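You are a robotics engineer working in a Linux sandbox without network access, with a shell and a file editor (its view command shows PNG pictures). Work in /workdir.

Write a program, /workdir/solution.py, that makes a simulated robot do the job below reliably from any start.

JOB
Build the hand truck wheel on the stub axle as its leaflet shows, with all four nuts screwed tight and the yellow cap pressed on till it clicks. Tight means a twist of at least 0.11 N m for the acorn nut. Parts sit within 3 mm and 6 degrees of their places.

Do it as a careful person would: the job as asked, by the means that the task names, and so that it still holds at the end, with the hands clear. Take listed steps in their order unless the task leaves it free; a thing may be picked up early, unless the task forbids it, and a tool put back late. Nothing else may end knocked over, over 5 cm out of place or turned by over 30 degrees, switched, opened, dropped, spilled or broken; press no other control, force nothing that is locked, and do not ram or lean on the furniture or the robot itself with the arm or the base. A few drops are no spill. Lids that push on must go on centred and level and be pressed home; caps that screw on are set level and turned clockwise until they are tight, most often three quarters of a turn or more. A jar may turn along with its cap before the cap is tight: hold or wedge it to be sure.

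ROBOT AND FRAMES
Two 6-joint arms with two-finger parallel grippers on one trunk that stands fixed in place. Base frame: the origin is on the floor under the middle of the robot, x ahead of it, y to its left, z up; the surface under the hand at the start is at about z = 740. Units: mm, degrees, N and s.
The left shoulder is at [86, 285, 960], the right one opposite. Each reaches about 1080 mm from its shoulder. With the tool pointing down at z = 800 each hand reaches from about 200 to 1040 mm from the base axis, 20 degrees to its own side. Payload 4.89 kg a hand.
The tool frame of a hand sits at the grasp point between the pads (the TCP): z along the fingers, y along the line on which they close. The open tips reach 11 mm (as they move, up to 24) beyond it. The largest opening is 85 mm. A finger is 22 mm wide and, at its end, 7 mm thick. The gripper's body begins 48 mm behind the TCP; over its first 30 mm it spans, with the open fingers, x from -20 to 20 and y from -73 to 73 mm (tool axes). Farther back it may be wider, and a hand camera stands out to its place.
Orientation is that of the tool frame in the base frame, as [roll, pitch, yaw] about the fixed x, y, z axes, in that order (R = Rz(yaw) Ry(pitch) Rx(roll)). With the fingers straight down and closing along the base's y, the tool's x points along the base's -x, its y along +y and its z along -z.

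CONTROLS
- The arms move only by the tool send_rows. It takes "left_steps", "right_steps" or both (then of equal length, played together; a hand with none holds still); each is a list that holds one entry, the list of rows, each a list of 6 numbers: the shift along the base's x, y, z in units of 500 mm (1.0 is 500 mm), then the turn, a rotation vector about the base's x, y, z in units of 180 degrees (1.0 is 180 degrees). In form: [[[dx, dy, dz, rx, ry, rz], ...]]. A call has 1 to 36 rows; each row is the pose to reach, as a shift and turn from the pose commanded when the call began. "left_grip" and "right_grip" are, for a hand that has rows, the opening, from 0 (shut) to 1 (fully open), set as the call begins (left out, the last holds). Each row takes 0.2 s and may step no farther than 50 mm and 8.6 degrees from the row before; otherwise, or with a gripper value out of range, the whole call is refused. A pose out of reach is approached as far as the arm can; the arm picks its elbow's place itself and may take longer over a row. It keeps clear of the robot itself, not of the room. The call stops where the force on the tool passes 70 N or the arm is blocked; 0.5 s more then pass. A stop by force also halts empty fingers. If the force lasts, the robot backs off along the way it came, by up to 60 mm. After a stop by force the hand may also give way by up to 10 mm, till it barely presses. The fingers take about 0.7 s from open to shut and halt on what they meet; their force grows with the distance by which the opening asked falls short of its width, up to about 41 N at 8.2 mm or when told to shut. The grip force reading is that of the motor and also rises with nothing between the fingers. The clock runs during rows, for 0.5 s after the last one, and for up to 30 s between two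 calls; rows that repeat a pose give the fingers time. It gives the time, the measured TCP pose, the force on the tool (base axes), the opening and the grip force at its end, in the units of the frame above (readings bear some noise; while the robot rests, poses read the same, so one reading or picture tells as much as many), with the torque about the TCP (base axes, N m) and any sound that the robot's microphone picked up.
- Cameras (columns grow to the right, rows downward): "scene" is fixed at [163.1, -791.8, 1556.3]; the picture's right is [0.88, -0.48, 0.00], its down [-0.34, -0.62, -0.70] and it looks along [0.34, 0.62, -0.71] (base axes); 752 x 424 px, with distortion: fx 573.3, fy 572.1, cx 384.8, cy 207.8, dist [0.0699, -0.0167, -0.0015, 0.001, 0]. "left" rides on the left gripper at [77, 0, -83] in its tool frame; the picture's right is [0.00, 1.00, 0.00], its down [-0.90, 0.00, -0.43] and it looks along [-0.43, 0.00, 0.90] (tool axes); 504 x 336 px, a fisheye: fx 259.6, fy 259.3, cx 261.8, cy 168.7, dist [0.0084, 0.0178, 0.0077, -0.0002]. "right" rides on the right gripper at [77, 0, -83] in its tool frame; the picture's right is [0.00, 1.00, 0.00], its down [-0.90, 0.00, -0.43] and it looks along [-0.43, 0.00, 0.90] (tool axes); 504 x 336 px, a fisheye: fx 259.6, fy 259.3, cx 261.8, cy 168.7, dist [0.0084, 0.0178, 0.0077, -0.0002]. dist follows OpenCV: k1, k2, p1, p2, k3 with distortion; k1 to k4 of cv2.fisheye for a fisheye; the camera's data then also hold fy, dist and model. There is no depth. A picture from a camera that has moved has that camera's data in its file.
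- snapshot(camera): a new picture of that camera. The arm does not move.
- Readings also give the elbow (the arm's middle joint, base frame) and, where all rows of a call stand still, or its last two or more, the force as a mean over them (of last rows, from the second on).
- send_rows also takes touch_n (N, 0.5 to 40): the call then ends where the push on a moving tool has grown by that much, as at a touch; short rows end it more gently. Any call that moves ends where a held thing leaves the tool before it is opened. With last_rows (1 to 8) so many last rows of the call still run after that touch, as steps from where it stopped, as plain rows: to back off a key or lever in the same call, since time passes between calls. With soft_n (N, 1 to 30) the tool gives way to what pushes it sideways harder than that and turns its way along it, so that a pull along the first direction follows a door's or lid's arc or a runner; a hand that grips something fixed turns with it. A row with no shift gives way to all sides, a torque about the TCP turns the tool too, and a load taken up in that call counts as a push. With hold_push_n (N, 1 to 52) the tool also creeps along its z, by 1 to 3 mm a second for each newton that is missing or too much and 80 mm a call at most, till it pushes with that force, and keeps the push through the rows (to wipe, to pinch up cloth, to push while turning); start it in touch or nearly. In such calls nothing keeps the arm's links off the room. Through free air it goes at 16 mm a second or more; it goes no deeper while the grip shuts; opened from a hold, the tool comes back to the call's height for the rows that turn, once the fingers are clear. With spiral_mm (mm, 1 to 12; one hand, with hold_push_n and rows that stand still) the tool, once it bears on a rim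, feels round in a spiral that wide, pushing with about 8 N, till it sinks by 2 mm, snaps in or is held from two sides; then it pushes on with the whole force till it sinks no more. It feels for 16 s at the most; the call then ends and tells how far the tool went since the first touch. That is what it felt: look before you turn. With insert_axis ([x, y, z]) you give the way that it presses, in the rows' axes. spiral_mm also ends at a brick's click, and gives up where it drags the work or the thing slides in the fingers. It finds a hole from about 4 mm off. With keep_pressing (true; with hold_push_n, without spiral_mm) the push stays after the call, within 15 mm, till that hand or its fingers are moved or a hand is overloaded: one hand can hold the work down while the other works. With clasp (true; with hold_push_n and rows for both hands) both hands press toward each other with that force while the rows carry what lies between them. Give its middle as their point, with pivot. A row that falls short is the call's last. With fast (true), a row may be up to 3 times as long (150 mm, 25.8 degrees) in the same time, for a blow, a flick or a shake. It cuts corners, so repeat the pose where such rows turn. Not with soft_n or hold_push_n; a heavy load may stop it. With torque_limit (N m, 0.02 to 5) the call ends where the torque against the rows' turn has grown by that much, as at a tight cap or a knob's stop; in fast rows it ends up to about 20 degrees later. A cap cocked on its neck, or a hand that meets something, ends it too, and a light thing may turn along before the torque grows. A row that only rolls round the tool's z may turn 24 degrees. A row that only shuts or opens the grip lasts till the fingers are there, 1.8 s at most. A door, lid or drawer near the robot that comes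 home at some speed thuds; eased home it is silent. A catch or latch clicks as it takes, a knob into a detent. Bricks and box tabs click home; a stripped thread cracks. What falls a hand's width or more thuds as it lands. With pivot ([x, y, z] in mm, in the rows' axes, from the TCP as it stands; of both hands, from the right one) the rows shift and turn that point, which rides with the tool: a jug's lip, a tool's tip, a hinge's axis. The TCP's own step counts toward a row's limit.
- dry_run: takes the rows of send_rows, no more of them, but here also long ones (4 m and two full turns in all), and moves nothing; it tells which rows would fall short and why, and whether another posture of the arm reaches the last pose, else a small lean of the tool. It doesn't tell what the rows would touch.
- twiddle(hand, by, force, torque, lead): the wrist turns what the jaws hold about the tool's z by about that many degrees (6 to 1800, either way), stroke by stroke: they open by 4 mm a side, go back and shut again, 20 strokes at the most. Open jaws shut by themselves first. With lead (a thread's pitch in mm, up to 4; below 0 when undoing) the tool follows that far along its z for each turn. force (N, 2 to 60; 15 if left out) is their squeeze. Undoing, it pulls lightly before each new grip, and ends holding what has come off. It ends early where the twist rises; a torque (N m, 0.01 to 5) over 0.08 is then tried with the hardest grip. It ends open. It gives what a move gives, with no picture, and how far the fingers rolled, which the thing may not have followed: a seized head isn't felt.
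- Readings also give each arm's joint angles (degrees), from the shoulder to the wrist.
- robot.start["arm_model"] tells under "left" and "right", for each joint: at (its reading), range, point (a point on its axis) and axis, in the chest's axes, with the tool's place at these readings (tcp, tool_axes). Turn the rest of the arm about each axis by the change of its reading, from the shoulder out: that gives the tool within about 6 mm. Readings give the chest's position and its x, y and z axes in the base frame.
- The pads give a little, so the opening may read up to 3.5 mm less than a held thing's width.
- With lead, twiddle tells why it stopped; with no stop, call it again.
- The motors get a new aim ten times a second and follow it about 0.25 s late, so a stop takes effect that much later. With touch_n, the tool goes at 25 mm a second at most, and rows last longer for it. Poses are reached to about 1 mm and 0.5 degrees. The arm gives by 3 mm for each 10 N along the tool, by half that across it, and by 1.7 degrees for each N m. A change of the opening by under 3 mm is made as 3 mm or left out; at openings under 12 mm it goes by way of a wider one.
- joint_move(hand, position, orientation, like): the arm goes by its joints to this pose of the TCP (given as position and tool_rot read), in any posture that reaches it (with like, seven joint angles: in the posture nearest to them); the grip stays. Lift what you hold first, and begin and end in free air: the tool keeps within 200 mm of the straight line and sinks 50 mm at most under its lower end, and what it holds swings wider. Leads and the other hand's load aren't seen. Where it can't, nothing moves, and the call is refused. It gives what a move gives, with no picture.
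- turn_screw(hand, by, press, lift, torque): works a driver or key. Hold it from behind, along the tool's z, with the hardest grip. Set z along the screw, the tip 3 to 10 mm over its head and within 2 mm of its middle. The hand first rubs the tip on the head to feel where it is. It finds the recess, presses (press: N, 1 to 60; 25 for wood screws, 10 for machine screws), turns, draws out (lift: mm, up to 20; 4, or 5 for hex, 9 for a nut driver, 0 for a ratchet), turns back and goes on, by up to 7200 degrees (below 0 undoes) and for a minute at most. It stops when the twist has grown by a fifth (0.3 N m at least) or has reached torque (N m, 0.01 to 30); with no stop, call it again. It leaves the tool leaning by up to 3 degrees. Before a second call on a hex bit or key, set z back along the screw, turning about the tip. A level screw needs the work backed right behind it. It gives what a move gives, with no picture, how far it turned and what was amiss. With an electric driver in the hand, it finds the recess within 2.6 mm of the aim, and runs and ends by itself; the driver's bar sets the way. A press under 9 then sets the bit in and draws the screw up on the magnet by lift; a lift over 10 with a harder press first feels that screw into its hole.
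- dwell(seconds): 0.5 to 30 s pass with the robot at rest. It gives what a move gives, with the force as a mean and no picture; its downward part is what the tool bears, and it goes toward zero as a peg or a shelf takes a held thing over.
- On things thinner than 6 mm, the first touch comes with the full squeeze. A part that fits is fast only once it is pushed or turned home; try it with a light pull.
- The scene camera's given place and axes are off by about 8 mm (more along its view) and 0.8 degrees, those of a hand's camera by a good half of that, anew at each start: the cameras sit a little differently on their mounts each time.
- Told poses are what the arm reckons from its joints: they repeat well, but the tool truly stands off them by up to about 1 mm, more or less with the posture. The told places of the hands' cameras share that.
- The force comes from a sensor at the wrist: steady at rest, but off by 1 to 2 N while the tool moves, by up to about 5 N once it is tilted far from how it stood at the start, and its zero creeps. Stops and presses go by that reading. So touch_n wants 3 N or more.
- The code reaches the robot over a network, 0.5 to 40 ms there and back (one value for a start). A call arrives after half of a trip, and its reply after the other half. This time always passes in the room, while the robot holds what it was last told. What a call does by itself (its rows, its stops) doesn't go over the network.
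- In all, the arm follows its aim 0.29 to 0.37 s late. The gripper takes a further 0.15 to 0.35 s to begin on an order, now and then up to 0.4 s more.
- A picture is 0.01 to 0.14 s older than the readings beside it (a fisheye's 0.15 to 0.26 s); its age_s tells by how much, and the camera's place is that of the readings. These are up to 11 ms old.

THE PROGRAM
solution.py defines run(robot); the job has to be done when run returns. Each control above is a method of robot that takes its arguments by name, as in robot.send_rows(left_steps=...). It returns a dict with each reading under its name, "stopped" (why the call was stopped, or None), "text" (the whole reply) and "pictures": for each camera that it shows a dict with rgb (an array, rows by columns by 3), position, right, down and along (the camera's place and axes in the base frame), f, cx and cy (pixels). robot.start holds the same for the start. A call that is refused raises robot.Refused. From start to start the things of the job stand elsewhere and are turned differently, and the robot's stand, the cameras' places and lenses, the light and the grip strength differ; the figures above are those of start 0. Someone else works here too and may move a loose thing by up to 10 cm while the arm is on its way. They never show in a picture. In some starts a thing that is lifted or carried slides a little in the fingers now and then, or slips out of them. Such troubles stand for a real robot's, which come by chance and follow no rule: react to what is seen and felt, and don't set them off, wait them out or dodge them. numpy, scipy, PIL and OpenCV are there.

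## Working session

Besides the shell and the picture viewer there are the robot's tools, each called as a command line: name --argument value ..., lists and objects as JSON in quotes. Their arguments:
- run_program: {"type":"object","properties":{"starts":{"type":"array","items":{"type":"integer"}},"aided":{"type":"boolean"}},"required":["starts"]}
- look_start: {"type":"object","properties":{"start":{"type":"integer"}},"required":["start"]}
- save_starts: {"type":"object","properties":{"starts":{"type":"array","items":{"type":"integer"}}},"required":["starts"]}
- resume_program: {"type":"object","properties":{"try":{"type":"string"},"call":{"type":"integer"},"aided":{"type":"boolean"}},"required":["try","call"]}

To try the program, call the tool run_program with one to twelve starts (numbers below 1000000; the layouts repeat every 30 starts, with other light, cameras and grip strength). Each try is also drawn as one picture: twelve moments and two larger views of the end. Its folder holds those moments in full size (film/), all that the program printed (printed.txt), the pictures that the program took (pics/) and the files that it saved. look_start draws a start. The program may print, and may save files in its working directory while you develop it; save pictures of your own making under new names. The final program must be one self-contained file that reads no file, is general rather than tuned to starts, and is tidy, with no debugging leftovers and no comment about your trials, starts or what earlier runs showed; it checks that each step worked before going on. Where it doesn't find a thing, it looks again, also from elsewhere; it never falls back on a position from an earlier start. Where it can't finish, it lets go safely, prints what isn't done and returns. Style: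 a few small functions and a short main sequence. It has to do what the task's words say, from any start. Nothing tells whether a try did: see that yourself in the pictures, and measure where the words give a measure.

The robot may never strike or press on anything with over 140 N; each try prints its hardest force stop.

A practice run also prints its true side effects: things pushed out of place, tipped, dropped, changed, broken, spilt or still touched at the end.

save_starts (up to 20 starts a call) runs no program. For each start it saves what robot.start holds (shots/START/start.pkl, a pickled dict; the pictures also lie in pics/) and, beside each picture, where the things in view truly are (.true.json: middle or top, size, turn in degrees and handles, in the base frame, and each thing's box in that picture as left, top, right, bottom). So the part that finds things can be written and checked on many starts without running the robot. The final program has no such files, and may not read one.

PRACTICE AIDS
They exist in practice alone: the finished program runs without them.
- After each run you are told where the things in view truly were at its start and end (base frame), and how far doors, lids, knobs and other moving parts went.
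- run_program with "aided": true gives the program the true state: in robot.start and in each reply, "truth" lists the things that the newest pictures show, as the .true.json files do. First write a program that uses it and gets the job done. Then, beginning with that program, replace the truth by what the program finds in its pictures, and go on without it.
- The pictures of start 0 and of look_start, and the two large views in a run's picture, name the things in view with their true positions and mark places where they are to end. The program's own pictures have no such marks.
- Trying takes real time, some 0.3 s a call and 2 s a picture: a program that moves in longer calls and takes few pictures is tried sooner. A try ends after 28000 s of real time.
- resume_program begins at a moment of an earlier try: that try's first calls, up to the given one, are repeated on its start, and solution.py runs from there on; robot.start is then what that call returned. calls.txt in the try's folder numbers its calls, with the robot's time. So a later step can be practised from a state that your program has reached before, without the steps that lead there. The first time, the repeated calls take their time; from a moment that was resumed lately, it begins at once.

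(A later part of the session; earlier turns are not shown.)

```bash
cd /workdir; cat src/e_arm.py src/f_cell.py
```

```text
# ---------------------------------------------------------------- the arms

@dataclass
class Hold:
    """A part's width and pose in the hand, and the yaw and lean of the next grip if it is put down."""
    kind: str
    width: float
    foot: np.ndarray
    R: np.ndarray
    next_grip: tuple = (0, 0)

    def tool_pose(self, foot, R):
        tool = R @ self.R.T
        return foot - tool @ self.foot, tool


def gaps(spheres, posts):
    """How far each sphere (x, y, z, radius) is beside and how far over each post."""
    beside = cdist(spheres[:, :2], posts[:, :2]) - posts[:, 2]
    return beside - spheres[:, 3:], spheres[:, 2:3] - spheres[:, 3:] - posts[:, 3]


def clearance(spheres, others):
    return (cdist(spheres[:, :3], others[:, :3]) - spheres[:, 3:] - others[:, 3]).min()


def hand_spheres(at, tool, gap, hold=None):
    """The fingers, the palm, the camera and what is held as rows of (x, y, z, radius)."""
    slices = finger_slices(gap)
    corners = np.vstack([*slices, *(slices[1:] + slices[:-1]) / 2])
    points = [corners * scale for scale in product((1, 0), (1, -1), (1,))]
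    if hold:
        part = PARTS[hold.kind]
        shell = [(x, y, z) for r in (part.radius, part.radius / 2) for z in (0, part.height)
                 for x, y in arc(0, 0, r, r, range(0, 360, 20))]
        points.append(shell @ hold.R.T + hold.foot)
    local = np.vstack([np.pad(np.vstack(points), [(0, 0), (0, 1)]),
                       (80, 0, -100, 32), *((0, 0, z, 42) for z in (-105, -145, -185))])
    return np.column_stack([local[:, :3] @ tool.T + at, local[:, 3]])


class Arm:
    """One arm; at and tool are the pose that it was last told to take."""
    ROLL, UPPER_ARM, FOREARM = 168, 425, 392

    def __init__(self, robot, side):
        self.robot, self.side, self.sign = robot, side, 1 if side == 'right' else -1
        self.base = np.array([60., -420. * self.sign, 960.])
        self.rest = np.array([450., -520. * self.sign, 1100.])
        self.other = self.spheres(self.rest, down(), 85) * [1, -1, 1, 1]
        self.reply, self.mount, self.hold, self.heard = robot.start, np.zeros(6), None, ''
        self.at, self.tool = self.measured()

    def read(self, name):
        return np.array(self.reply[f'{self.side}_{name}'], float)

    def measured(self):
        return self.read('position'), Rotation.from_euler('xyz', self.read('tool_rot'), degrees=True).as_matrix()

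    def wrist(self, at, z):
        """The three wrist joints' places, the last one first, for a tool that points along z."""
        last = at - 242 * z
        slant = np.degrees(np.arcsin(min(1, 134 / apart(last, self.base))))
        side = turn(Z, heading(last - self.base) - self.sign * slant) @ Y
        middle = last - 100 * unit(np.cross(z, side))
        return last, middle, middle - self.sign * 134 * side

    def roll(self, at, tool):
        """The last joint's angle."""
        last, middle, _ = self.wrist(at, tool[:, 2])
        return -heading((middle - last) @ tool)

    def limbs(self, at, tool):
        """Spheres along the upper arm, the forearm and the wrist."""
        last, middle, first = self.wrist(at, tool[:, 2])
        length, ahead = np.linalg.norm(first - self.base), unit(first - self.base)
        along = min((length ** 2 + self.UPPER_ARM ** 2 - self.FOREARM ** 2) / (2 * length), self.UPPER_ARM)
        elbow = self.base + along * ahead + (self.UPPER_ARM ** 2 - along ** 2) ** .5 * unit(Z - ahead[2] * ahead)
        points = [*np.linspace(self.base, elbow, 7) + middle - first, *np.linspace(elbow, first, 8), middle, last]
        return np.column_stack([points, [80, *[65] * 7, *[50] * 6, 65, 65, 65]])

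    def spheres(self, at, tool, gap, hold=None):
        return np.vstack([hand_spheres(at, tool, gap, hold), self.limbs(at, tool)])

    def reaches(self, at, tool, rise=80):
        """Whether the arm can take this pose, rise from it and open the hand without meeting the robot."""
        stretch = self.wrist(at, tool[:, 2])[2] - self.base
        if (np.linalg.norm(stretch) < 180 or np.linalg.norm(stretch + rise * Z * (stretch[2] > -40)) > 802
                or abs(self.roll(at, tool)) > self.ROLL):
            return False
        hand, limbs = hand_spheres(at, tool, 85), self.limbs(at, tool)
        return clearance(hand, limbs[:-2]) > 10 and clearance(np.vstack([hand, limbs]), self.other) > 25

    def rows(self, poses):
        steps = [[*((at - self.at) / 500), *(turn_between(self.tool, tool) / 180)] for at, tool in poses]
        return {f'{self.side}_steps': [steps]}

    def play(self, poses, step=45., twist=8.3, grip=None, **options):
        """Goes through the poses in rows of at most step and twist; False if it was stopped."""
        rows, (at, tool) = [], (self.at, self.tool)
        for next_at, next_tool in poses:
            spin = turn_between(tool, next_tool)
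            count = int(max(np.linalg.norm(next_at - at) / step, np.linalg.norm(spin) / twist) - .001) + 1
            rows += [(at + (next_at - at) * t, turn(spin, t) @ tool) for t in np.arange(1, count + 1) / count]
            at, tool = next_at, next_tool
        if grip is not None:
            options[f'{self.side}_grip'] = grip / 85
        for first in range(0, len(rows), 36):
            batch = rows[first:first + 36]
            self.reply = self.robot.send_rows(**self.rows(batch), **options)
            self.heard += str(self.reply.get('heard') or '')
            short = self.reply['stopped'] or 'out of reach' in self.reply['text']
            if 'touch_n' in options and 'changed by' in (self.reply['stopped'] or ''):
                self.at = np.array([*self.at[:2], self.read('position')[2]])
            else:
                self.at, self.tool = self.measured() if short or 'hold_push_n' in options else batch[-1]
            self.check_hold()
            if short:
                return False
        return True

    def check_hold(self):
        if self.hold and ('left the tool' in (self.reply['stopped'] or '')
                          or self.read('finger_gap') < self.hold.width * .7):
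            lost, self.hold = Thing(self.hold.kind, self.at + self.tool @ self.hold.foot), None
            raise Dropped(f'the {lost.kind} slipped out of the fingers', lost)

    def move(self, poses, **options):
        """Plays poses in free air."""
        if not self.play(poses, **options):
            raise Trouble(f'the {self.side} arm did not get through')
        at, tool = self.measured()
        self.at, self.tool = (self.at + at) / 2, turn(turn_between(self.tool, tool), .5) @ self.tool

    def way(self, corner, at, tool, count):
        """Poses by way of a corner to a pose, such that the last joint keeps within its range."""
        stops, poses = np.array([self.at, corner, at]), []
        gone = np.cumsum([0, *np.linalg.norm(np.diff(stops, axis=0), axis=1) + 1e-6])
        rolls = np.linspace(self.roll(self.at, self.tool), self.roll(at, tool), count)
        for t, roll in zip(np.linspace(0, 1, count), rolls):
            point = np.array([np.interp(t * gone[-1], gone, values) for values in stops.T])
            z = unit(self.tool[:, 2] * (1 - t) + tool[:, 2] * t)
            last, middle, _ = self.wrist(point, z)
            x = turn(z, roll) @ unit(middle - last)
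            poses.append((point, np.column_stack([x, np.cross(z, x), z])))
        return poses

    def route(self, corner, at, tool, gap, posts, floor, step, twist):
        """That way, raised over the floor and the posts, and what it costs."""
        rough = self.way(corner, at, tool, 9)
        rows = max(max(np.linalg.norm(q - p) / step, np.linalg.norm(turn_between(R, S)) / twist)
                   for (p, R), (q, S) in zip(rough, rough[1:]))
        way, heights = self.way(corner, at, tool, int(rows * 8.4) + 2), []
        for point, R in way:
            spheres = self.spheres(point, R, gap, self.hold)
            beside, over = gaps(spheres, posts)
            heights.append(point[2] + max((15 - over[beside < 25]).max(initial=0),
                                          floor - (spheres[:, 2] - spheres[:, 3]).min()))
        poses = [(np.array([*point[:2], max(heights[max(i - 1, 0):i + 2])]), R) for i, (point, R) in enumerate(way)]
        length = np.linalg.norm(np.diff([self.at, *(point for point, _ in poses), at], axis=0), axis=1).sum()
        return length + 1000 * sum(not self.reaches(*pose, rise=0) for pose in poses), poses

    def travel(self, at, tool, posts=np.zeros((0, 4)), floor=TABLE, grip=None, hover=0):
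        """Goes up, across and down to hover over a pose, straight or round a corner on the robot's side."""
        pace = dict(step=35, twist=8.3) if self.hold else dict(step=50, twist=20)
        near, far = sorted([self.at, over := at + hover * Z], key=lambda point: point[0])
        gap = max(self.read('finger_gap'), grip or 0)
        _, poses = min((self.route(corner, over, tool, gap, posts, floor, **pace)
                        for corner in (near, np.array([near[0], *far[1:]]))), key=lambda route: route[0])
        trial = [*poses[::len(poses) // 32 + 1], poses[-1], (at, tool)]
        if 'every row is in reach' not in self.robot.dry_run(**self.rows(trial))['text']:
            raise Unreachable(f'the {self.side} arm cannot get there')
        if grip is not None and poses[0][0][2] > self.at[2] + 5:
            self.move(poses[:1])
        self.move([poses[0], *poses, poses[-1], (over, tool)], grip=grip, fast=not self.hold, **pace)

    def spin(self, degrees, twist=23.5, **options):
        """Rolls the hand; clockwise, seen from behind it, counts as more."""
        angles = np.linspace(0, degrees, int(abs(degrees) / twist) + 2)[1:]
        return self.play([(self.at, self.tool @ turn(Z, angle)) for angle in angles], twist=24, **options)

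    def grip(self, opening):
        self.play([(self.at, self.tool)], grip=opening)
        return self.read('finger_gap')

    def lower(self, depth, touch, careful=()):
        """Goes down until a touch, gently near the careful depths and the end; returns how far it got."""
        start, levels = self.at, [0.]
        while levels[-1] < depth:
            gently = any(abs(levels[-1] + 3 - level) < 6 for level in (*careful, depth))
            levels.append(min(levels[-1] + (2 if gently else 5), depth))
        self.play([(start - level * Z, self.tool) for level in levels[1:] or levels], touch_n=touch)
        return start[2] - self.read('position')[2]

    def look(self):
        picture = self.robot.snapshot(camera=self.side)['pictures'][self.side]
        return View(picture, self.mount, *self.measured(), self.read('finger_gap'))


# ---------------------------------------------------------------- finding and fetching parts

def grip_at(kind, foot, frame, lean, height, floor=-np.inf, spin=None):
    """(tool point, tool, hold) for fingers that close along the frame's y and lean from its z, the
    low corner of their tips at a height over the foot and not under the floor. With a spin, the
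    frame is that far from the way that the part's foot points as it lies."""
    part, tool = PARTS[kind], frame @ down(0, lean)
    width = part.height if spin in (90, 270) else part.width
    slack = (kind != 'washer') * np.array([np.clip(lean / 6, -5, 5), 0, 11 * abs(np.sin(np.radians(lean)))])
    tip = foot + frame @ (slack + [0, part.wall, height])
    tip[2] = max(tip[2], floor + 11 * abs(tool[2, 0]))
    at = tip - tool[:, 2] * tip_reach(width)
    return at, tool, Hold(kind, width, (foot - at) @ tool, tool.T @ frame, (0, 0) if spin is None else (-spin, 25))


def grips(kind, foot, R):
    """Ways to grip a part as (detour, tool point, tool, hold); no detour means straight along its axis."""
    part, floor = PARTS[kind], lowest(PARTS[kind], foot, R)
    if tilt(R) < 60:
        spins = range(0, 360, 90 if part.studs else 60 if kind == 'nut' else 15)
        if tilt(R) > 8 and not part.studs:
            spins = heading(R[2]), heading(R[2]) + 180
        for spin, lean in product(spins, (0, -15, 15, -30, 30)):
            height = min(part.tips, 1.5) if lean and not part.large else part.tips
            yield abs(lean) / 2, *grip_at(kind, foot, R @ turn(Z, spin), lean, height)
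    elif tilt(R) < 120:
        top = foot + R[:, 2] * part.height
        for (end, frame), lean in product([(foot, R), (top, R @ turn(X, 180))][:1 + part.two_sided], (-65, -55)):
            yield 1, *grip_at(kind, end, frame @ turn(Z, heading(frame[2])), lean, 1.5, floor + 1.5)
        # Where it cannot be stood up from here, it is first laid down elsewhere.
        under = np.array([*(foot + top)[:2] / 2, floor])
        for spin, lean in product((0, 90, 180, 270), (0, -15, 15, -30, 30)):
            frame = turn(Z, heading(foot - top) + spin)
            yield 60 + spin % 180 / 3, *grip_at(kind, under, frame, lean, 1.5, spin=spin)


def cheapest(options):
    """The options whose first item, the cost, is finite, the cheapest first."""
    return sorted((option for option in options if option[0] < np.inf), key=lambda option: option[0])


class Cell:
    """The two arms at the table; one works while the other rests."""

    def __init__(self, robot):
        self.arms = self.right, self.left = Arm(robot, 'right'), Arm(robot, 'left')
        self.busy, self.table, self.lost = self.right, None, None
        self.setbacks, self.random = 0, np.random.default_rng(0)

    def go(self, arm, at, tool, grip=None, hover=0):
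        around = (self.table.posts(), self.table.floor()) if self.table else ()
        for other in self.arms:
            if other is not arm and np.linalg.norm(other.at - other.rest) > 20:
                other.travel(other.rest, down(), *around)
        self.busy = arm
        arm.travel(at, tool, *around, grip=grip, hover=hover)

    def effort(self, arm, at, tool, gap, posts):
        """What speaks against a pose. After setbacks chance has a say, so that other poses get tried."""
        if not arm.reaches(at, tool):
            return np.inf
        spheres = arm.spheres(at, tool, gap)
        room, over_table = np.maximum(*gaps(spheres, posts)).min(), spheres[:, 2] - spheres[:, 3] - TABLE
        if room < -8 or np.any(over_table < np.where(spheres[:, 3], 8, -2)):
            return np.inf
        return (180 - tilt(tool) + 5 * max(15 - room, 0) + 15 * (arm is not self.busy)
                + abs(arm.roll(at, tool) - arm.roll(arm.at, arm.tool)) / 20
                + self.random.uniform(0, 10 * min(self.setbacks, 4)))

    def find_stand(self):
        for at in ([540, -130, 1060], [620, -330, 1060], [620, 100, 1060]):
            self.go(self.right, np.array(at, float), down(), 85)
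            plan = Plan([self.right.look()], np.array([650, at[1], TABLE + 8]), (250, 330))
            plate = cv2.blur(plan.colours[..., BLUE], (int(140 / plan.CELL) + 1, int(100 / plan.CELL) + 1))
            if plate.max() > .6:
                return plan.points[plate > plate.max() - .02].mean(0) - 8 * Z
        raise Trouble('the stub axle is not in sight')

    def calibrate(self, arm, doubt):
        """Fits the stand and the camera's mount to views from all round; returns the axle's foot."""
        aim, views, poses = self.table.axle + 8 * Z, [], []
        for yaw in range(-160, 180, 60):
            tools = [down(yaw, lean) for lean in (0, 20, -20)]
            options = [(aim - tool @ [-30, 0, 142], tool) for tool in tools]
            poses += cheapest((self.effort(arm, *pose, 85, self.table.posts()), *pose) for pose in options)[:1]
        for _, at, tool in sorted(poses, key=lambda pose: arm.roll(*pose[1:])):
            with suppress(Unreachable):
                self.go(arm, at, tool, 85)
                views.append(arm.look())
        arm.mount[:] = 0
        freedom = np.diag([doubt, doubt, 0, 0, 0, 1, 4, 4, 4, .5, .5, .5])
        foot, _, _, sharpness = fit(views, STAND, self.table.axle, np.eye(3), freedom, (20, 12, 8, 5, 3, 3, 2, 2))
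        if sharpness < 1.35:
            raise Trouble('the stub axle does not show clearly')
        return foot

    def overview(self):
        views = []
        for (arm, dy), (dx, lean) in product([(self.left, 330), (self.right, -330), (self.right, 0)], [(-72, -12), (90, 10)]):
            shift = self.random.uniform(-40, 40) * (self.setbacks > 0)
            self.go(arm, self.table.axle + [dx, dy + shift, 300], down(shift / 2, lean), 85)
            views.append(arm.look())
        return views

    def list_things(self, views):
        for large in (True, False):
            self.table.note(views, self.table.axle, self.table.REACH, large)

    def survey(self):
        """Finds the axle, the leaflet and the parts."""
        table = self.table = Table(self.find_stand())
        views = self.overview()
        table.find_leaflet(views[-1])
        table.axle = table.wheel = self.calibrate(self.right, 6)
        self.calibrate(self.left, .5)
        table.find_leaflet(views[-1])
        self.list_things(views)
        table.rests = [(*thing.at[:2], 25, TABLE + 14) for thing in table.things if thing.kind == 'washer']
        return True

    def look_at(self, point, distance):
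        """Two views of the point, a quarter turn apart."""
        options, posts = [], self.table.posts()
        for arm, yaw, lean, away, quarter in product(self.arms, range(0, 360, 45), (0, -20, 20, -40, 40),
                                                     (distance, distance + 50), (90, -90)):
            tool = down(yaw, lean)
            at, other = point - away * tool[:, 2], tool @ turn(Z, quarter)
            if arm.reaches(at, tool) and abs(arm.roll(at, tool) + quarter) < arm.ROLL:
                cost = self.effort(arm, at, tool, 85, posts) + self.effort(arm, at, other, 85, posts)
                options.append((cost + 40 * (arm is self.left) + away, arm, at, tool, quarter))
        for _, arm, at, tool, quarter in cheapest(options)[:30]:
            with suppress(Unreachable):
                self.go(arm, at, tool, 85)
                first = arm.look()
                arm.spin(quarter)
                return [first, arm.look()]
        raise Trouble('there is no room to look at a part')

    def examine(self, thing, kind):
        """Looks closely at a listed thing and its neighbours; returns it if it is of this kind or a twin."""
        part = PARTS[kind]
        views = self.look_at(thing.at, 62 + .9 * part.radius)
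        self.table.things.remove(thing)
        if part.large:
            self.table.note(views, thing.at, 160, True)
        self.table.note(views, thing.at, 120, False)
        if result := recognise(views, kind, thing.at):
            kind, foot, R = result
            self.table.add(found := Thing(kind, foot + R[:, 2] * PARTS[kind].height / 2, pose=(foot, R)))
            return found

    def look_for_lost(self):
        """Lists what may be the dropped part, on the table or on top of something."""
        lost, self.lost, part = self.lost, None, PARTS[self.lost.kind]
        views = self.look_at(np.array([*lost.at[:2], TABLE + 40]), 150)
        self.table.note(views, lost.at, 200, part.large)
        for strength, point in spots_in_depth(views, part, lost.at, 130, TABLE + 90)[:3]:
            if all(apart(point, thing.at) > 20 for thing in self.table.things if thing.kind in twins(lost.kind)):
                self.table.things.append(Thing(lost.kind, point, strength))

    def doubt(self, thing, kind):
        """What speaks against looking at the thing for this kind; other colours count after setbacks only."""
        if thing.kind in twins(kind):
            return apart(thing.at, self.busy.at) / 2000 + .3 * (thing.kind != kind) - min(thing.strength, .5)
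        alike = PARTS[thing.kind].large == PARTS[kind].large
        return self.random.uniform(1, 2) - thing.strength if alike and self.setbacks > 1 else np.inf

    def find(self, kind):
        """A loose part of this kind, with its pose."""
        if self.lost:
            self.look_for_lost()
        tried = [self.table.site(step) + PARTS[step.kind].height / 2 * Z for step in self.table.mounted
                 if step.kind in twins(kind)]
        for _ in range(8):
            likely = cheapest((self.doubt(thing, kind), thing) for thing in self.table.things
                              if all(np.linalg.norm(thing.at - at) > 20 for at in tried))
            if not likely:
                break
            tried.append(likely[0][1].at)
            found = self.examine(likely[0][1], kind)
            if found and found.kind == kind:
                return found
        self.list_things(self.overview())
        raise Trouble(f'no {kind} found')

    def places(self, arm, hold, near):
        """Tool poses that set the held part on a free spot where the right hand gets at it well."""
        part, posts = PARTS[hold.kind], self.table.posts()
        spots = [spot for spot in self.table.free_spots(part, near) if 380 < apart(spot, self.right.base) < 840]
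        for first in range(0, len(spots), 12):
            options = []
            for spot, yaw in product(spots[first:first + 12], range(0, 360, 30)):
                at, tool = hold.tool_pose(spot, turn(Z, yaw))
                if (cost := self.effort(arm, at + 5 * Z, tool, hold.width + 14, posts)) < np.inf:
                    again = grip_at(hold.kind, spot, turn(Z, yaw + hold.next_grip[0]), hold.next_grip[1], max(part.tips, 2))
                    cost += self.effort(self.right, *again[:2], part.width + 40, posts)
                    options.append((cost + apart(spot, near) / 10, at, tool))
            yield from (option[1:] for option in cheapest(options)[:4])

    def take(self, thing, aside=False):
        """Picks the thing up. True if the right hand now holds it ready to be mounted; otherwise it
        has been stood upright on a free spot."""
        part, posts, options = PARTS[thing.kind], self.table.posts(without=thing), []
        for arm, (detour, at, tool, hold), spare in product(self.arms, grips(thing.kind, *thing.pose), (19, 11)):
            ready, opening = arm is self.right and not detour and not aside, hold.width + spare + 6 * bool(part.wall)
            cost = self.effort(arm, at, tool, opening, posts) + 50 * (not ready) + detour - spare
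            options.append((cost, arm, at, tool, hold, opening, ready))
        for _, arm, at, tool, hold, opening, ready in cheapest(options)[:30]:
            if ready or next(self.places(arm, hold, thing.at), None):
                with suppress(Unreachable):
                    self.go(arm, at, tool, opening, hover=25)
                    break
        else:
            raise Trouble(f'there is no way to grip the {thing.kind}')
        if arm.lower(25, 6) < 21:
            raise Trouble(f'the fingers met something over the {thing.kind}')
        if not -4 < arm.grip(0) - hold.width < hold.excess:
            arm.grip(opening)
            raise Trouble(f'the fingers missed the {thing.kind}')
        hold.foot[2] += (at - arm.read('position')) @ tool[:, 2]
        arm.hold = hold
        self.table.things.remove(thing)
        if not ready:
            self.put_down(arm)
        return ready

    def put_down(self, arm):
        for at, tool in self.places(arm, arm.hold, arm.at):
            with suppress(Unreachable):
                self.go(arm, at, tool, hover=14)
                return self.let_go(arm, 16)
        raise Trouble(f'there is no room for the {arm.hold.kind}')

    def let_go(self, arm, depth):
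        """Lowers what the hand holds until it rests, and opens the fingers."""
        arm.lower(depth, 4)
        hold, arm.hold, part = arm.hold, None, PARTS[arm.hold.kind]
        arm.grip(hold.width + 14)
        self.table.add(Thing(hold.kind, arm.at + arm.tool @ (hold.foot + hold.R[:, 2] * part.height / 2)))

    def recover(self, trouble):
        """Empties the hand after a setback."""
        print(trouble.args[0])
        self.setbacks, arm = self.setbacks + 1, self.busy
        if isinstance(trouble, Dropped):
            self.lost = trouble.args[1]
            arm.grip(PARTS[self.lost.kind].width + 10)
        try:
            if arm.hold and self.setbacks % 4:
                self.put_down(arm)
            elif arm.hold:
                self.let_go(arm, 170)
        except Trouble as further:
            self.recover(further)

    def persist(self, action, *arguments, attempts=14):
        """Repeats the action until it reports success; False if it never does."""
        self.setbacks = 0
        for _ in range(attempts):
            try:
                if action(*arguments):
                    return True
            except Trouble as trouble:
                self.recover(trouble)
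        return False
```

```bash
cd /workdir; cat src/g_job.py; echo -------; cat dev/footer.py; echo ------; cat dev/build.py; echo -----; cat dev/t_plan.py; cat dev/lg.sh; cat dev/ed.py
```

```text
# ---------------------------------------------------------------- building the wheel

def make_room(cell):
    """Moves off one small part that the wheel would hide; True once none is left."""
    if cell.lost:
        cell.look_for_lost()
    for thing in cell.table.things:
        if thing.kind in ('nut', 'washer', 'cap') and 50 < apart(thing.at, cell.table.axle) < WHEEL_ROOM:
            if (found := cell.examine(thing)) and found.kind != 'sleeve':
                cell.take(found, aside=True)
            return False
    return True


def aim(cell, step):
    """Holds the part over its site, checks in a picture how it sits in the fingers and lines it up."""
    arm, table, hold = cell.right, cell.table, cell.right.hold

    def pose(quarter):
        over = np.array([*table.site(step)[:2], TABLE + AXLE_HEIGHT + 15])
        return hold.tool_pose(over, turn(Z, table.wheel_yaw + quarter))

    quarter = min((0, 90, 180, 270), key=lambda q: cell.effort(arm, *pose(q), PARTS[step.kind].width, table.posts()))
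    cell.go(arm, *pose(quarter))
    view, (at, tool) = arm.look(), arm.measured()
    doubt = errors((1, .3, 1), (.5, 2, 3 * PARTS[step.kind].studs), tool)
    foot, R, _, sharpness = fit([view], PARTS[step.kind].bodies, at + tool @ hold.foot, tool @ hold.R, doubt)
    hold.foot, hold.R = (foot - at) @ tool, tool.T @ R
    if step.stud is not None:
        table.find_wheel(view)
    arm.move([pose(quarter)])


def slip_on(cell, step):
    """Lowers the held part onto the axle or stud as far as it or the fingers go."""
    arm, hold = cell.right, cell.right.hold
    tips = hold.foot[2] - tip_reach(PARTS[step.kind].width)
    goal = max(step.seat + THREAD * (step.stud is not None), step.ledge - tips)

    def height():
        at, tool = arm.measured()
        return (at + tool @ hold.foot)[2] - TABLE

    arm.lower(height() - goal + 1.5, 7, [height() - step.entry])
    if height() > goal + 2:
        arm.play([(arm.at, arm.tool)], hold_push_n=10, spiral_mm=4)
    if height() > goal + 2:
        raise Trouble(f'the {step.kind} does not go on')


def press_home(arm):
    arm.lower(9, 19)
    if 'snap' not in arm.heard and 'click' not in arm.heard:
        raise Trouble('the cap did not click')


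def screw_down(arm, at):
    """Turns the nut under the hand clockwise, stroke by stroke, until it is tight."""
    turned, free_run = 0., THREAD / PITCH * 360 - 300
    while turned < 2 * free_run:
        arm.grip(21)
        arm.move([(at, arm.tool)])
        arm.spin(-60 * ((arm.roll(arm.at, arm.tool) + arm.ROLL) // 60))
        idle, start = arm.read('wrist_torque')[2], arm.roll(arm.at, arm.tool)
        if abs(arm.grip(0) - PARTS['nut'].width) > 3:
            raise Trouble('the nut is not between the fingers')
        stroke = 60 * ((arm.ROLL - start) // 60)
        quick = np.clip(free_run - turned, 0, stroke)
        free = ((not quick or arm.spin(quick, torque_limit=.08))
                and (quick == stroke or arm.spin(stroke - quick, 6, torque_limit=.06)))
        for nudge in range(0 if free else 14):
            twist = arm.read('wrist_torque')[2] - idle
            if twist > TIGHT:
                return turned + arm.roll(arm.at, arm.tool) - start
            if nudge > 3 and twist < .04 or arm.roll(arm.at, arm.tool) > arm.ROLL + 3:
                break
            arm.spin(2.5)
        turned += arm.roll(arm.at, arm.tool) - start
    raise Trouble('the nut does not get tight')


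def is_seated(cell, step):
    """Looks whether the part is in its place."""
    arm, table, part = cell.right, cell.table, PARTS[step.kind]
    site = table.site(step)
    height = max(site[2] + part.height + 45 + .7 * part.radius, TABLE + AXLE_HEIGHT + 30)
    cell.go(arm, np.array([*site[:2], height]), down(table.wheel_yaw + 90 * round(heading(-arm.tool[:, 0]) / 90)), 85)
    view = arm.look()
    doubt = errors((.7, .7, 2), (1.5, 1.5, 4 * part.studs))
    foot, R, _, sharpness = fit([view], part.bodies, site, turn(Z, table.wheel_yaw), doubt)
    if sharpness < .5 or np.linalg.norm(foot - site) > 6 or tilt(R) > 6:
        return False
    table.mounted.append(step)
    table.find_wheel(view)
    cell.lost = None
    return True


def mount(cell, step):
    """One attempt at a step; True if the part is on."""
    arm, table = cell.right, cell.table
    if cell.lost and step.stud is None and apart(cell.lost.at, table.axle) < 25 and is_seated(cell, step):
        return True
    if not cell.take(cell.find(step.kind)):
        return False
    aim(cell, step)
    arm.heard = ''
    slip_on(cell, step)
    if step.kind == 'cap':
        press_home(arm)
    arm.hold = None
    if step.stud is not None:
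        shift = table.wheel + STUDS[step.stud] - table.stud(step.stud)
        arm.play([(arm.at + shift + Z, arm.tool)], step=3)
        table.wheel_yaw = 0.
        screw_down(arm, table.stud(step.stud) + (81 + tip_reach(13)) * Z)
    arm.grip(PARTS[step.kind].width + 9)
    cell.lost = Thing(step.kind, table.site(step))
    return is_seated(cell, step)


def withdraw(cell):
    for arm in cell.arms:
        cell.persist(lambda: cell.go(arm, arm.rest, down()) or True, attempts=2)


def run(robot):
    cell, steps = Cell(robot), list(STEPS)
    if cell.persist(cell.survey, attempts=3):
        while steps:
            if steps[0].kind in ('hub', 'tire'):
                cell.persist(make_room, cell)
            if not cell.persist(mount, cell, steps[0]):
                break
            steps.pop(0)
    withdraw(cell)
    print('Not done: ' + ', '.join(step.kind for step in steps) if steps else 'The wheel is built.')
-------


# ================================================================ dev only
import pickle, time, sys, traceback, base64
np.set_printoptions(suppress=True, precision=2, linewidth=250)
RESUME = None
KIND = {'plate': 'rim', **{k: k for k in PARTS}}
def say(*a):
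    with open('log.txt', 'a') as f: f.write(' '.join(map(str, a)) + '\n')
def print(*a): say('!!!', *a); sys.stdout.write(f'[{Spy.t:.0f}] ' + ' '.join(map(str, a)) + '\n')
class Spy:
    t, n, truth, looks, states = 0, 0, None, [], {}
    def __init__(s, robot): s.robot, s.start, s.Refused = robot, robot.start, robot.Refused
    def send_rows(s, **k):
        r = s.robot.send_rows(**k); Spy.n += 1; Spy.t = r['t']; side = 'right' if 'right_steps' in k else 'left'
        g = lambda n: np.array(r[f'{side}_{n}'])
        who = [f.name for f in traceback.extract_stack()[-5:-1] if f.name not in ('play', 'move', 'wrapped')]
        o = {a.replace(side + '_', ''): (round(b * 85) if 'grip' in a else b) for a, b in k.items() if 'steps' not in a and b is not False}
        extra = [l for l in r['text'].split('\n') if 'reach' in l or 'spiral' in l or 'felt' in l or ('hold_push_n' in k and ':' not in l)]
        say(f"  {Spy.n} t{r['t']:.0f} {side[0]} {'.'.join(who[-2:])} {len(k[side + '_steps'][0])} {o or ''} p{g('position')} F{g('contact_force')} Tz{g('wrist_torque')[2]} gap{g('finger_gap')} q{np.delete(g('joint angles'), 2).round().astype(int).tolist()}",
            (r['stopped'] or '')[:75], r.get('heard') or '', extra or '')
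        if 'spiral_mm' in k: say('   SPIRAL', r['text'].split('\n')[-3:])
        return r
    def snapshot(s, **k):
        r = s.robot.snapshot(**k); Spy.n += 1; Spy.truth = r.get('truth'); return r
def true_of(kind, at):
    ts = [t for t in Spy.truth or [] if KIND.get(t['name'].split()[-1]) == kind]
    return min(ts, key=lambda t: np.linalg.norm(t['centre'] - at)) if ts else None
def versus(kind, foot, R):
    c = foot + R[:, 2] * PARTS[kind].height / 2; t = true_of(kind, c)
    return f"{kind} c{c} tilt {tilt(R):.1f} yaw {heading(R[:, 0]):.1f} dir {heading(-R[:, 2]):.0f}" + (f" | err {c - t['centre']} true tilt {t['tilt']} yaw {t['yaw']}" if t else '')
_look = Arm.look
def look(arm):
    v = _look(arm); who = [f.name for f in traceback.extract_stack()[-4:-1]]
    v.n = Spy.n; Spy.looks.append(dict(n=Spy.n, who=who, side=arm.side, pose=arm.measured(), gap=arm.read('finger_gap'), mount=arm.mount.copy(), truth=Spy.truth,
                                       picture={k: x for k, x in v.picture.items() if k != 'rgb'}))
    pickle.dump(Spy.looks, open('looks.pkl', 'wb')); return v
Arm.look = look
_fit = fit
def fit(views, bodies, foot, R, *a):
    r = _fit(views, bodies, foot, R, *a); who = sys._getframe(1).f_code.co_name
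    if who != 'measure':
        kind = next((k for k, p in PARTS.items() if p.bodies is bodies), None)
        say(f' FIT {who} #{views[-1].n} moved {r[0] - foot} turned {turn_between(R, r[1])} len {r[2]:.0f} sharp {r[3]:.2f}', versus(kind, *r[:2]) if kind else (r[0], round(heading(r[1][:, 0]), 1), views[0].mount if bodies is STAND else (t := true_of('hub', r[0])) and (t['centre'], t['yaw'] % 90)))
    return r
fit.__name__ = 'fit'
_measure = measure
def measure(views, part, middle):
    r = _measure(views, part, middle); kind = next(k for k, p in PARTS.items() if p is part)
    say(f' MEASURE #{views[-1].n} merit {r[0]:.1f} sharp {r[1]:.2f}', versus(kind, *r[2:])); return r
_examine = Cell.examine
def examine(cell, thing):
    say(f'EXAMINE {thing.kind} {thing.at} {thing.strength:.2f}'); return _examine(cell, thing)
Cell.examine = examine
_take = Cell.take
def take(cell, thing, aside=False):
    say(f'TAKE {thing.kind} {thing.at} aside={aside}'); return _take(cell, thing, aside)
Cell.take = take
_screw = screw_down
def screw_down(*a):
    r = _screw(*a); say('SCREWED', r); return r
_persist = Cell.persist
def persist(cell, action, *a, **k):
    tb = cell.table
    if tb:
        say(f'==== {action.__name__} {a[1:]} call {Spy.n} t{Spy.t:.0f}', ' '.join(f'{t.kind}{t.at[:2].round()}{t.strength:.2f}' for t in tb.things))
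        Spy.states[Spy.n] = dict(axle=tb.axle, wheel=tb.wheel, wheel_yaw=tb.wheel_yaw, leaflet=tb.leaflet, rests=tb.rests, done=len(tb.mounted),
            things=[(t.kind, t.at, t.strength) for t in tb.things], arms=[(x.mount.copy(), x.at, x.tool) for x in cell.arms], busy=cell.busy.side, n=Spy.n)
        pickle.dump(Spy.states, open('states.pkl', 'wb'))
    if RESUME and action.__name__ == 'survey':
        s = pickle.loads(base64.b64decode(RESUME)); tb = cell.table = Table(s['axle']); Spy.n = s['n']
        tb.wheel, tb.wheel_yaw, tb.leaflet, tb.rests, tb.mounted = s['wheel'], s['wheel_yaw'], s['leaflet'], s['rests'], STEPS[:s['done']]
        tb.things = [Thing(*t) for t in s['things']]; cell.busy = getattr(cell, s['busy'])
        for x, (m, at, tool) in zip(cell.arms, s['arms']): x.mount[:], x.at, x.tool = m, at, tool
        return True
    if action.__name__ == 'mount' and a[1] in tb.mounted: return True
    if action.__name__ == 'make_room' and RESUME and len(tb.mounted) > 6: return True
    if action.__name__ == 'mount' and STEPS.index(a[1]) >= STOP: return False
    return _persist(cell, action, *a, **k)
Cell.persist = persist
STOP = 99
_run = run
def run(robot):
    try: _run(Spy(robot))
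    except Exception: say(traceback.format_exc()); print('CRASH', traceback.format_exc().split('\n')[-2][:200])
------
# build.py [final] [resume RUN CALL] [stop N] [extra FILE]
import sys,glob,pickle,base64
a=sys.argv[1:]
s=''.join(open(f).read() for f in sorted(glob.glob('/workdir/src/[a-y]_*.py')))
if 'final' not in a:
    f=open('/workdir/dev/footer.py').read()
    if 'resume' in a:
        i=a.index('resume'); st=pickle.load(open(a[i+1]+'/states.pkl','rb'))[int(a[i+2])]
        f=f.replace('RESUME = None','RESUME = '+repr(base64.b64encode(pickle.dumps(st))))
    if 'stop' in a: f=f.replace('STOP = 99','STOP = '+a[a.index('stop')+1])
    if 'extra' in a: f+=open(a[a.index('extra')+1]).read()
    s+=f
open('/workdir/solution.py','w').write(s); compile(s,'s','exec'); print(len(s.split('\n')),'lines')
-----
exec(open('/workdir/dev/lib.py').read())
# kinematic dry run of the planner on the true layouts
LAY=ld('out/layouts.pkl')
class Fake:
    def __init__(s):
        s.start={}; s.t=0; s.bad=[]; s.P={}
        for side,p in (('right',[540,-149,1060.]),('left',[653,399,1034.])):
            s.P[side]=[np.array(p,float),down(),85.]
        s.start=s.rep()
    def rep(s):
        r={'stopped':None,'text':''}
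        for side,(p,R,g) in s.P.items():
            r[side+'_position']=p; r[side+'_tool_rot']=Rotation.from_matrix(R).as_euler('xyz',degrees=True); r[side+'_finger_gap']=g; r[side+'_wrist_torque']=np.zeros(3)
        return r
    def send_rows(s,**k):
        side='right' if 'right_steps' in k else 'left'; p0,R0,g=s.P[side]; p,R=p0,R0; arm=getattr(s.cell,side)
        for row in k[side+'_steps'][0]:
            q,Q=p0+np.array(row[:3])*500,turn(np.array(row[3:])*180)@R0
            d,a=np.linalg.norm(q-p),np.linalg.norm(turn_between(R,Q)); f=3 if k.get('fast') else 1
            pure=d<1e-6 and abs(Q[:,2]@R[:,2]-1)<1e-9
            assert d<=50*f and a<=(24 if pure else 8.6*f),(d,a)
            p,R=q,Q; s.t+=.2
            st=np.linalg.norm(arm.wrist(p,R[:,2])[2]-arm.base)
            if not 170<st<812 or abs(arm.roll(p,R))>172: s.bad.append((side,p.round(),round(st),round(arm.roll(p,R))))
        s.t+=.5
        if side+'_grip' in k: g=k[side+'_grip']*85 or sys._getframe(3).f_locals['hold'].width
        s.P[side]=[p,R,g]; return s.rep()
Arm.look=lambda a:None
_print=print
def print(*a,**k):
    if k or os.environ.get('V'): _print(*a,**k)
let_go0=Cell.let_go
def let_go(c,arm,d):
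    h=arm.hold; let_go0(c,arm,d)
    if h.next_grip[1]:
        th=c.table.things[0]; F=arm.tool@h.R@turn(Z,h.next_grip[0]); R=F@turn(Y,-90); th.at[2]=747.5; th.pose=(th.at-R[:,2]*11.5,R)
Cell.let_go=let_go
def one(n):
    ax,T=LAY[n]; rob=Fake(); cell=rob.cell=Cell(rob); tb=cell.table=Table(np.array([*ax,TABLE])); out=[]
    T=T+[t for f in glob.glob(f'runs/*_start{n}/sv_right_90_0.pkl') for t in ld(f)[1]['truth'] if 'leaflet' in t['name']][:1]
    lf=([t for t in T if 'leaflet' in t['name']]+[dict(centre=[ax[0]+331,ax[1]-14,873],yaw=-88)])[0]; back=turn(Z,lf['yaw']+90)@X; side=turn(Z,lf['yaw'])@X; c=np.array(lf['centre'])-back*96
    tb.leaflet=[(*(c+side*u+back*d)[:2],14,TABLE+min(2*d+10,270)) for u in np.linspace(-210,210,22) for d in range(12,190,22)]
    cell.overview()
    for arm in cell.arms:
        cnt=[]; Arm.look=lambda a:cnt.append(1); global fit; fit=lambda v,b,f,R,*a:(f,R,1,2); cell.calibrate(arm,1); out.append(f'cal{len(cnt)}')
    for t in T:
        if 'leaflet' not in t['name']: tb.things.append(Thing(KIND[t['name'].split()[-1]],np.array(t['centre'],float),1,truth_pose(t)))
    tb.rests=[(*t.at[:2],25,TABLE+14) for t in tb.things if t.kind=='washer']
    def examine(th):
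        cell.look_at(th.at,62+.9*PARTS[th.kind].radius); pass
        if th.pose is None: th.pose=(np.array([*th.at[:2],TABLE]),np.eye(3))
        return th
    cell.examine=examine; take=cell.take
    def take2(th,aside=False):
        t0=time.time(); lo=Arm.lower; info=[]
        def lower(a,*x,**k):
            r=lo(a,*x,**k); room=np.maximum(*gaps(a.spheres(a.at,a.tool,a.read('finger_gap')),tb.posts(without=th))).min()
            info.append(f"{a.side[0]}{180-tilt(a.tool):.0f}"+(f'!{room:.0f}' if room<8 else '')); return r
        Arm.lower=lower
        try: r=take(th,aside)
        finally: Arm.lower=lo
        if info!=['r0']: out.append(th.kind+('*' if aside else '')+':'+'>'.join(info))
        return r
    cell.take=take2
    Table.find_wheel=lambda *a:None
    global screw_down,press_home; screw_down=press_home=lambda *a:None
    for st in STEPS:
        if st.kind in('hub','tire'): cell.persist(make_room,cell)
        if not any(t.kind==st.kind for t in tb.things): out.append('(no '+st.kind+')'); continue
        if not cell.persist(mount,cell,st,attempts=4): out.append('FAIL '+st.kind); break
    withdraw(cell)
    print(n,round(rob.t),' '.join(out),rob.bad[:2],flush=True)
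for n in map(int,sys.argv[1:]):
    one(n)
#!/bin/bash
# lg.sh RUN FROM_T TO_T
awk -v a=$2 -v b=$3 '{ if (match($0,/^  [0-9]+ t[0-9]+/)) { split($0,f," "); t=substr(f[2],2)+0 } if (t>=a && t<=b) print }' runs/$1/log.txt | sed 's/stopped in row/row/; s/(right hand): //; s/the force on the tool changed by as much as/TOUCH/; s/the torque grew by the amount asked.*/TORQUE/; s/np.float64//g; s/array//g' | grep -v SPIRAL | cut -c1-${4:-190}
def edit(path, pairs):
    path='/workdir/'+path; s=open(path).read()
    for a,b in pairs:
        assert s.count(a)==1,(path,a,s.count(a))
        s=s.replace(a,b)
    open(path,'w').write(s)
def between(path,a,b,new):
    path='/workdir/'+path; s=open(path).read(); assert s.count(a)==1,(a,s.count(a)); i=s.index(a); j=s.index(b,i+1) if b else len(s)
    open(path,'w').write(s[:i]+new+s[j:])
```

```bash
cd /workdir; ls runs | tail -20; grep -n "====" runs/016_start32/log.txt | cut -c1-150 | head -30
```

```text
013_start7
013_start9
014_start30
014_start35
014_start37
014_start49
015_start35
016_start30
016_start31
016_start32
016_start33
016_start34
016_start36
016_start37
016_start38
016_start39
016_start40
016_start41
016_start42
017_start31
26:==== mount (Step(kind='collar', seat=14, entry=98, ledge=29, stud=None),) call 41 t63 rim[ 808. -592.]0.94 tire[ 518. -100.]0.93 hub[ 610. -406.]0.
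45:==== mount (Step(kind='washer', seat=30, entry=98, ledge=0.0, stud=None),) call 57 t96 rim[ 808. -592.]0.94 tire[ 518. -100.]0.93 hub[ 610. -406.]0
64:==== mount (Step(kind='bearing', seat=33, entry=98, ledge=0.0, stud=None),) call 73 t123 rim[ 808. -592.]0.94 tire[ 518. -100.]0.93 hub[ 610. -406.
82:==== make_room () call 88 t148 rim[ 808. -592.]0.94 tire[ 518. -100.]0.93 hub[ 610. -406.]0.89 cap[1042. -522.]0.96 nut[504.  96.]0.96 nut[734. 180
83:==== mount (Step(kind='hub', seat=33, entry=44, ledge=0.0, stud=None),) call 88 t148 rim[ 808. -592.]0.94 tire[ 518. -100.]0.93 hub[ 610. -406.]0.8
103:==== mount (Step(kind='sleeve', seat=44, entry=98, ledge=79, stud=None),) call 103 t176 rim[ 808. -592.]0.94 tire[ 518. -100.]0.93 cap[1042. -522.
123:==== mount (Step(kind='bearing', seat=68, entry=98, ledge=79, stud=None),) call 118 t201 rim[ 808. -592.]0.94 tire[ 518. -100.]0.93 cap[1042. -522
152:==== make_room () call 140 t237 rim[ 808. -592.]0.94 tire[ 518. -100.]0.93 nut[504.  96.]0.96 nut[734. 180.]0.94 nut[870.  82.]0.88 nut[870. 224.]
153:==== mount (Step(kind='tire', seat=29, entry=66, ledge=68, stud=None),) call 140 t237 rim[ 808. -592.]0.94 tire[ 518. -100.]0.93 nut[504.  96.]0.9
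173:==== mount (Step(kind='rim', seat=67, entry=85, ledge=0.0, stud=None),) call 156 t265 rim[ 808. -592.]0.94 nut[504.  96.]0.96 nut[734. 180.]0.94 n
193:==== mount (Step(kind='nut', seat=69.5, entry=85, ledge=0.0, stud=0),) call 171 t293 nut[504.  96.]0.96 nut[734. 180.]0.94 nut[870.  82.]0.88 nut[
296:==== mount (Step(kind='nut', seat=69.5, entry=85, ledge=0.0, stud=2),) call 263 t467 nut[504.  96.]0.96 nut[734. 180.]0.94 nut[1074.  320.]0.55 co
386:==== mount (Step(kind='nut', seat=69.5, entry=85, ledge=0.0, stud=1),) call 345 t625 nut[504.  96.]0.96 nut[1074.  320.]0.55 collar[1076.  302.]0.
489:==== mount (Step(kind='nut', seat=69.5, entry=85, ledge=0.0, stud=3),) call 438 t807 nut[1074.  320.]0.55 collar[1076.  302.]0.47 collar[ 478. -10
695:==== mount (Step(kind='washer', seat=79, entry=98, ledge=79, stud=None),) call 615 t1108 nut[1074.  320.]0.55 collar[1076.  302.]0.47 collar[ 478.
716:==== mount (Step(kind='cap', seat=83, entry=98, ledge=0.0, stud=None),) call 632 t1140 nut[1074.  320.]0.55 collar[1076.  302.]0.47 collar[ 478. -
753:==== <lambda> () call 661 t1190 nut[1074.  320.]0.55 collar[1076.  302.]0.47 collar[ 478. -104.]0.33 collar[ 660. -350.]0.21 collar[ 582. -190.]0.
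755:==== <lambda> () call 662 t1194 nut[1074.  320.]0.55 collar[1076.  302.]0.47 collar[ 478. -104.]0.33 collar[ 660. -350.]0.21 collar[ 582. -190.]0.
```

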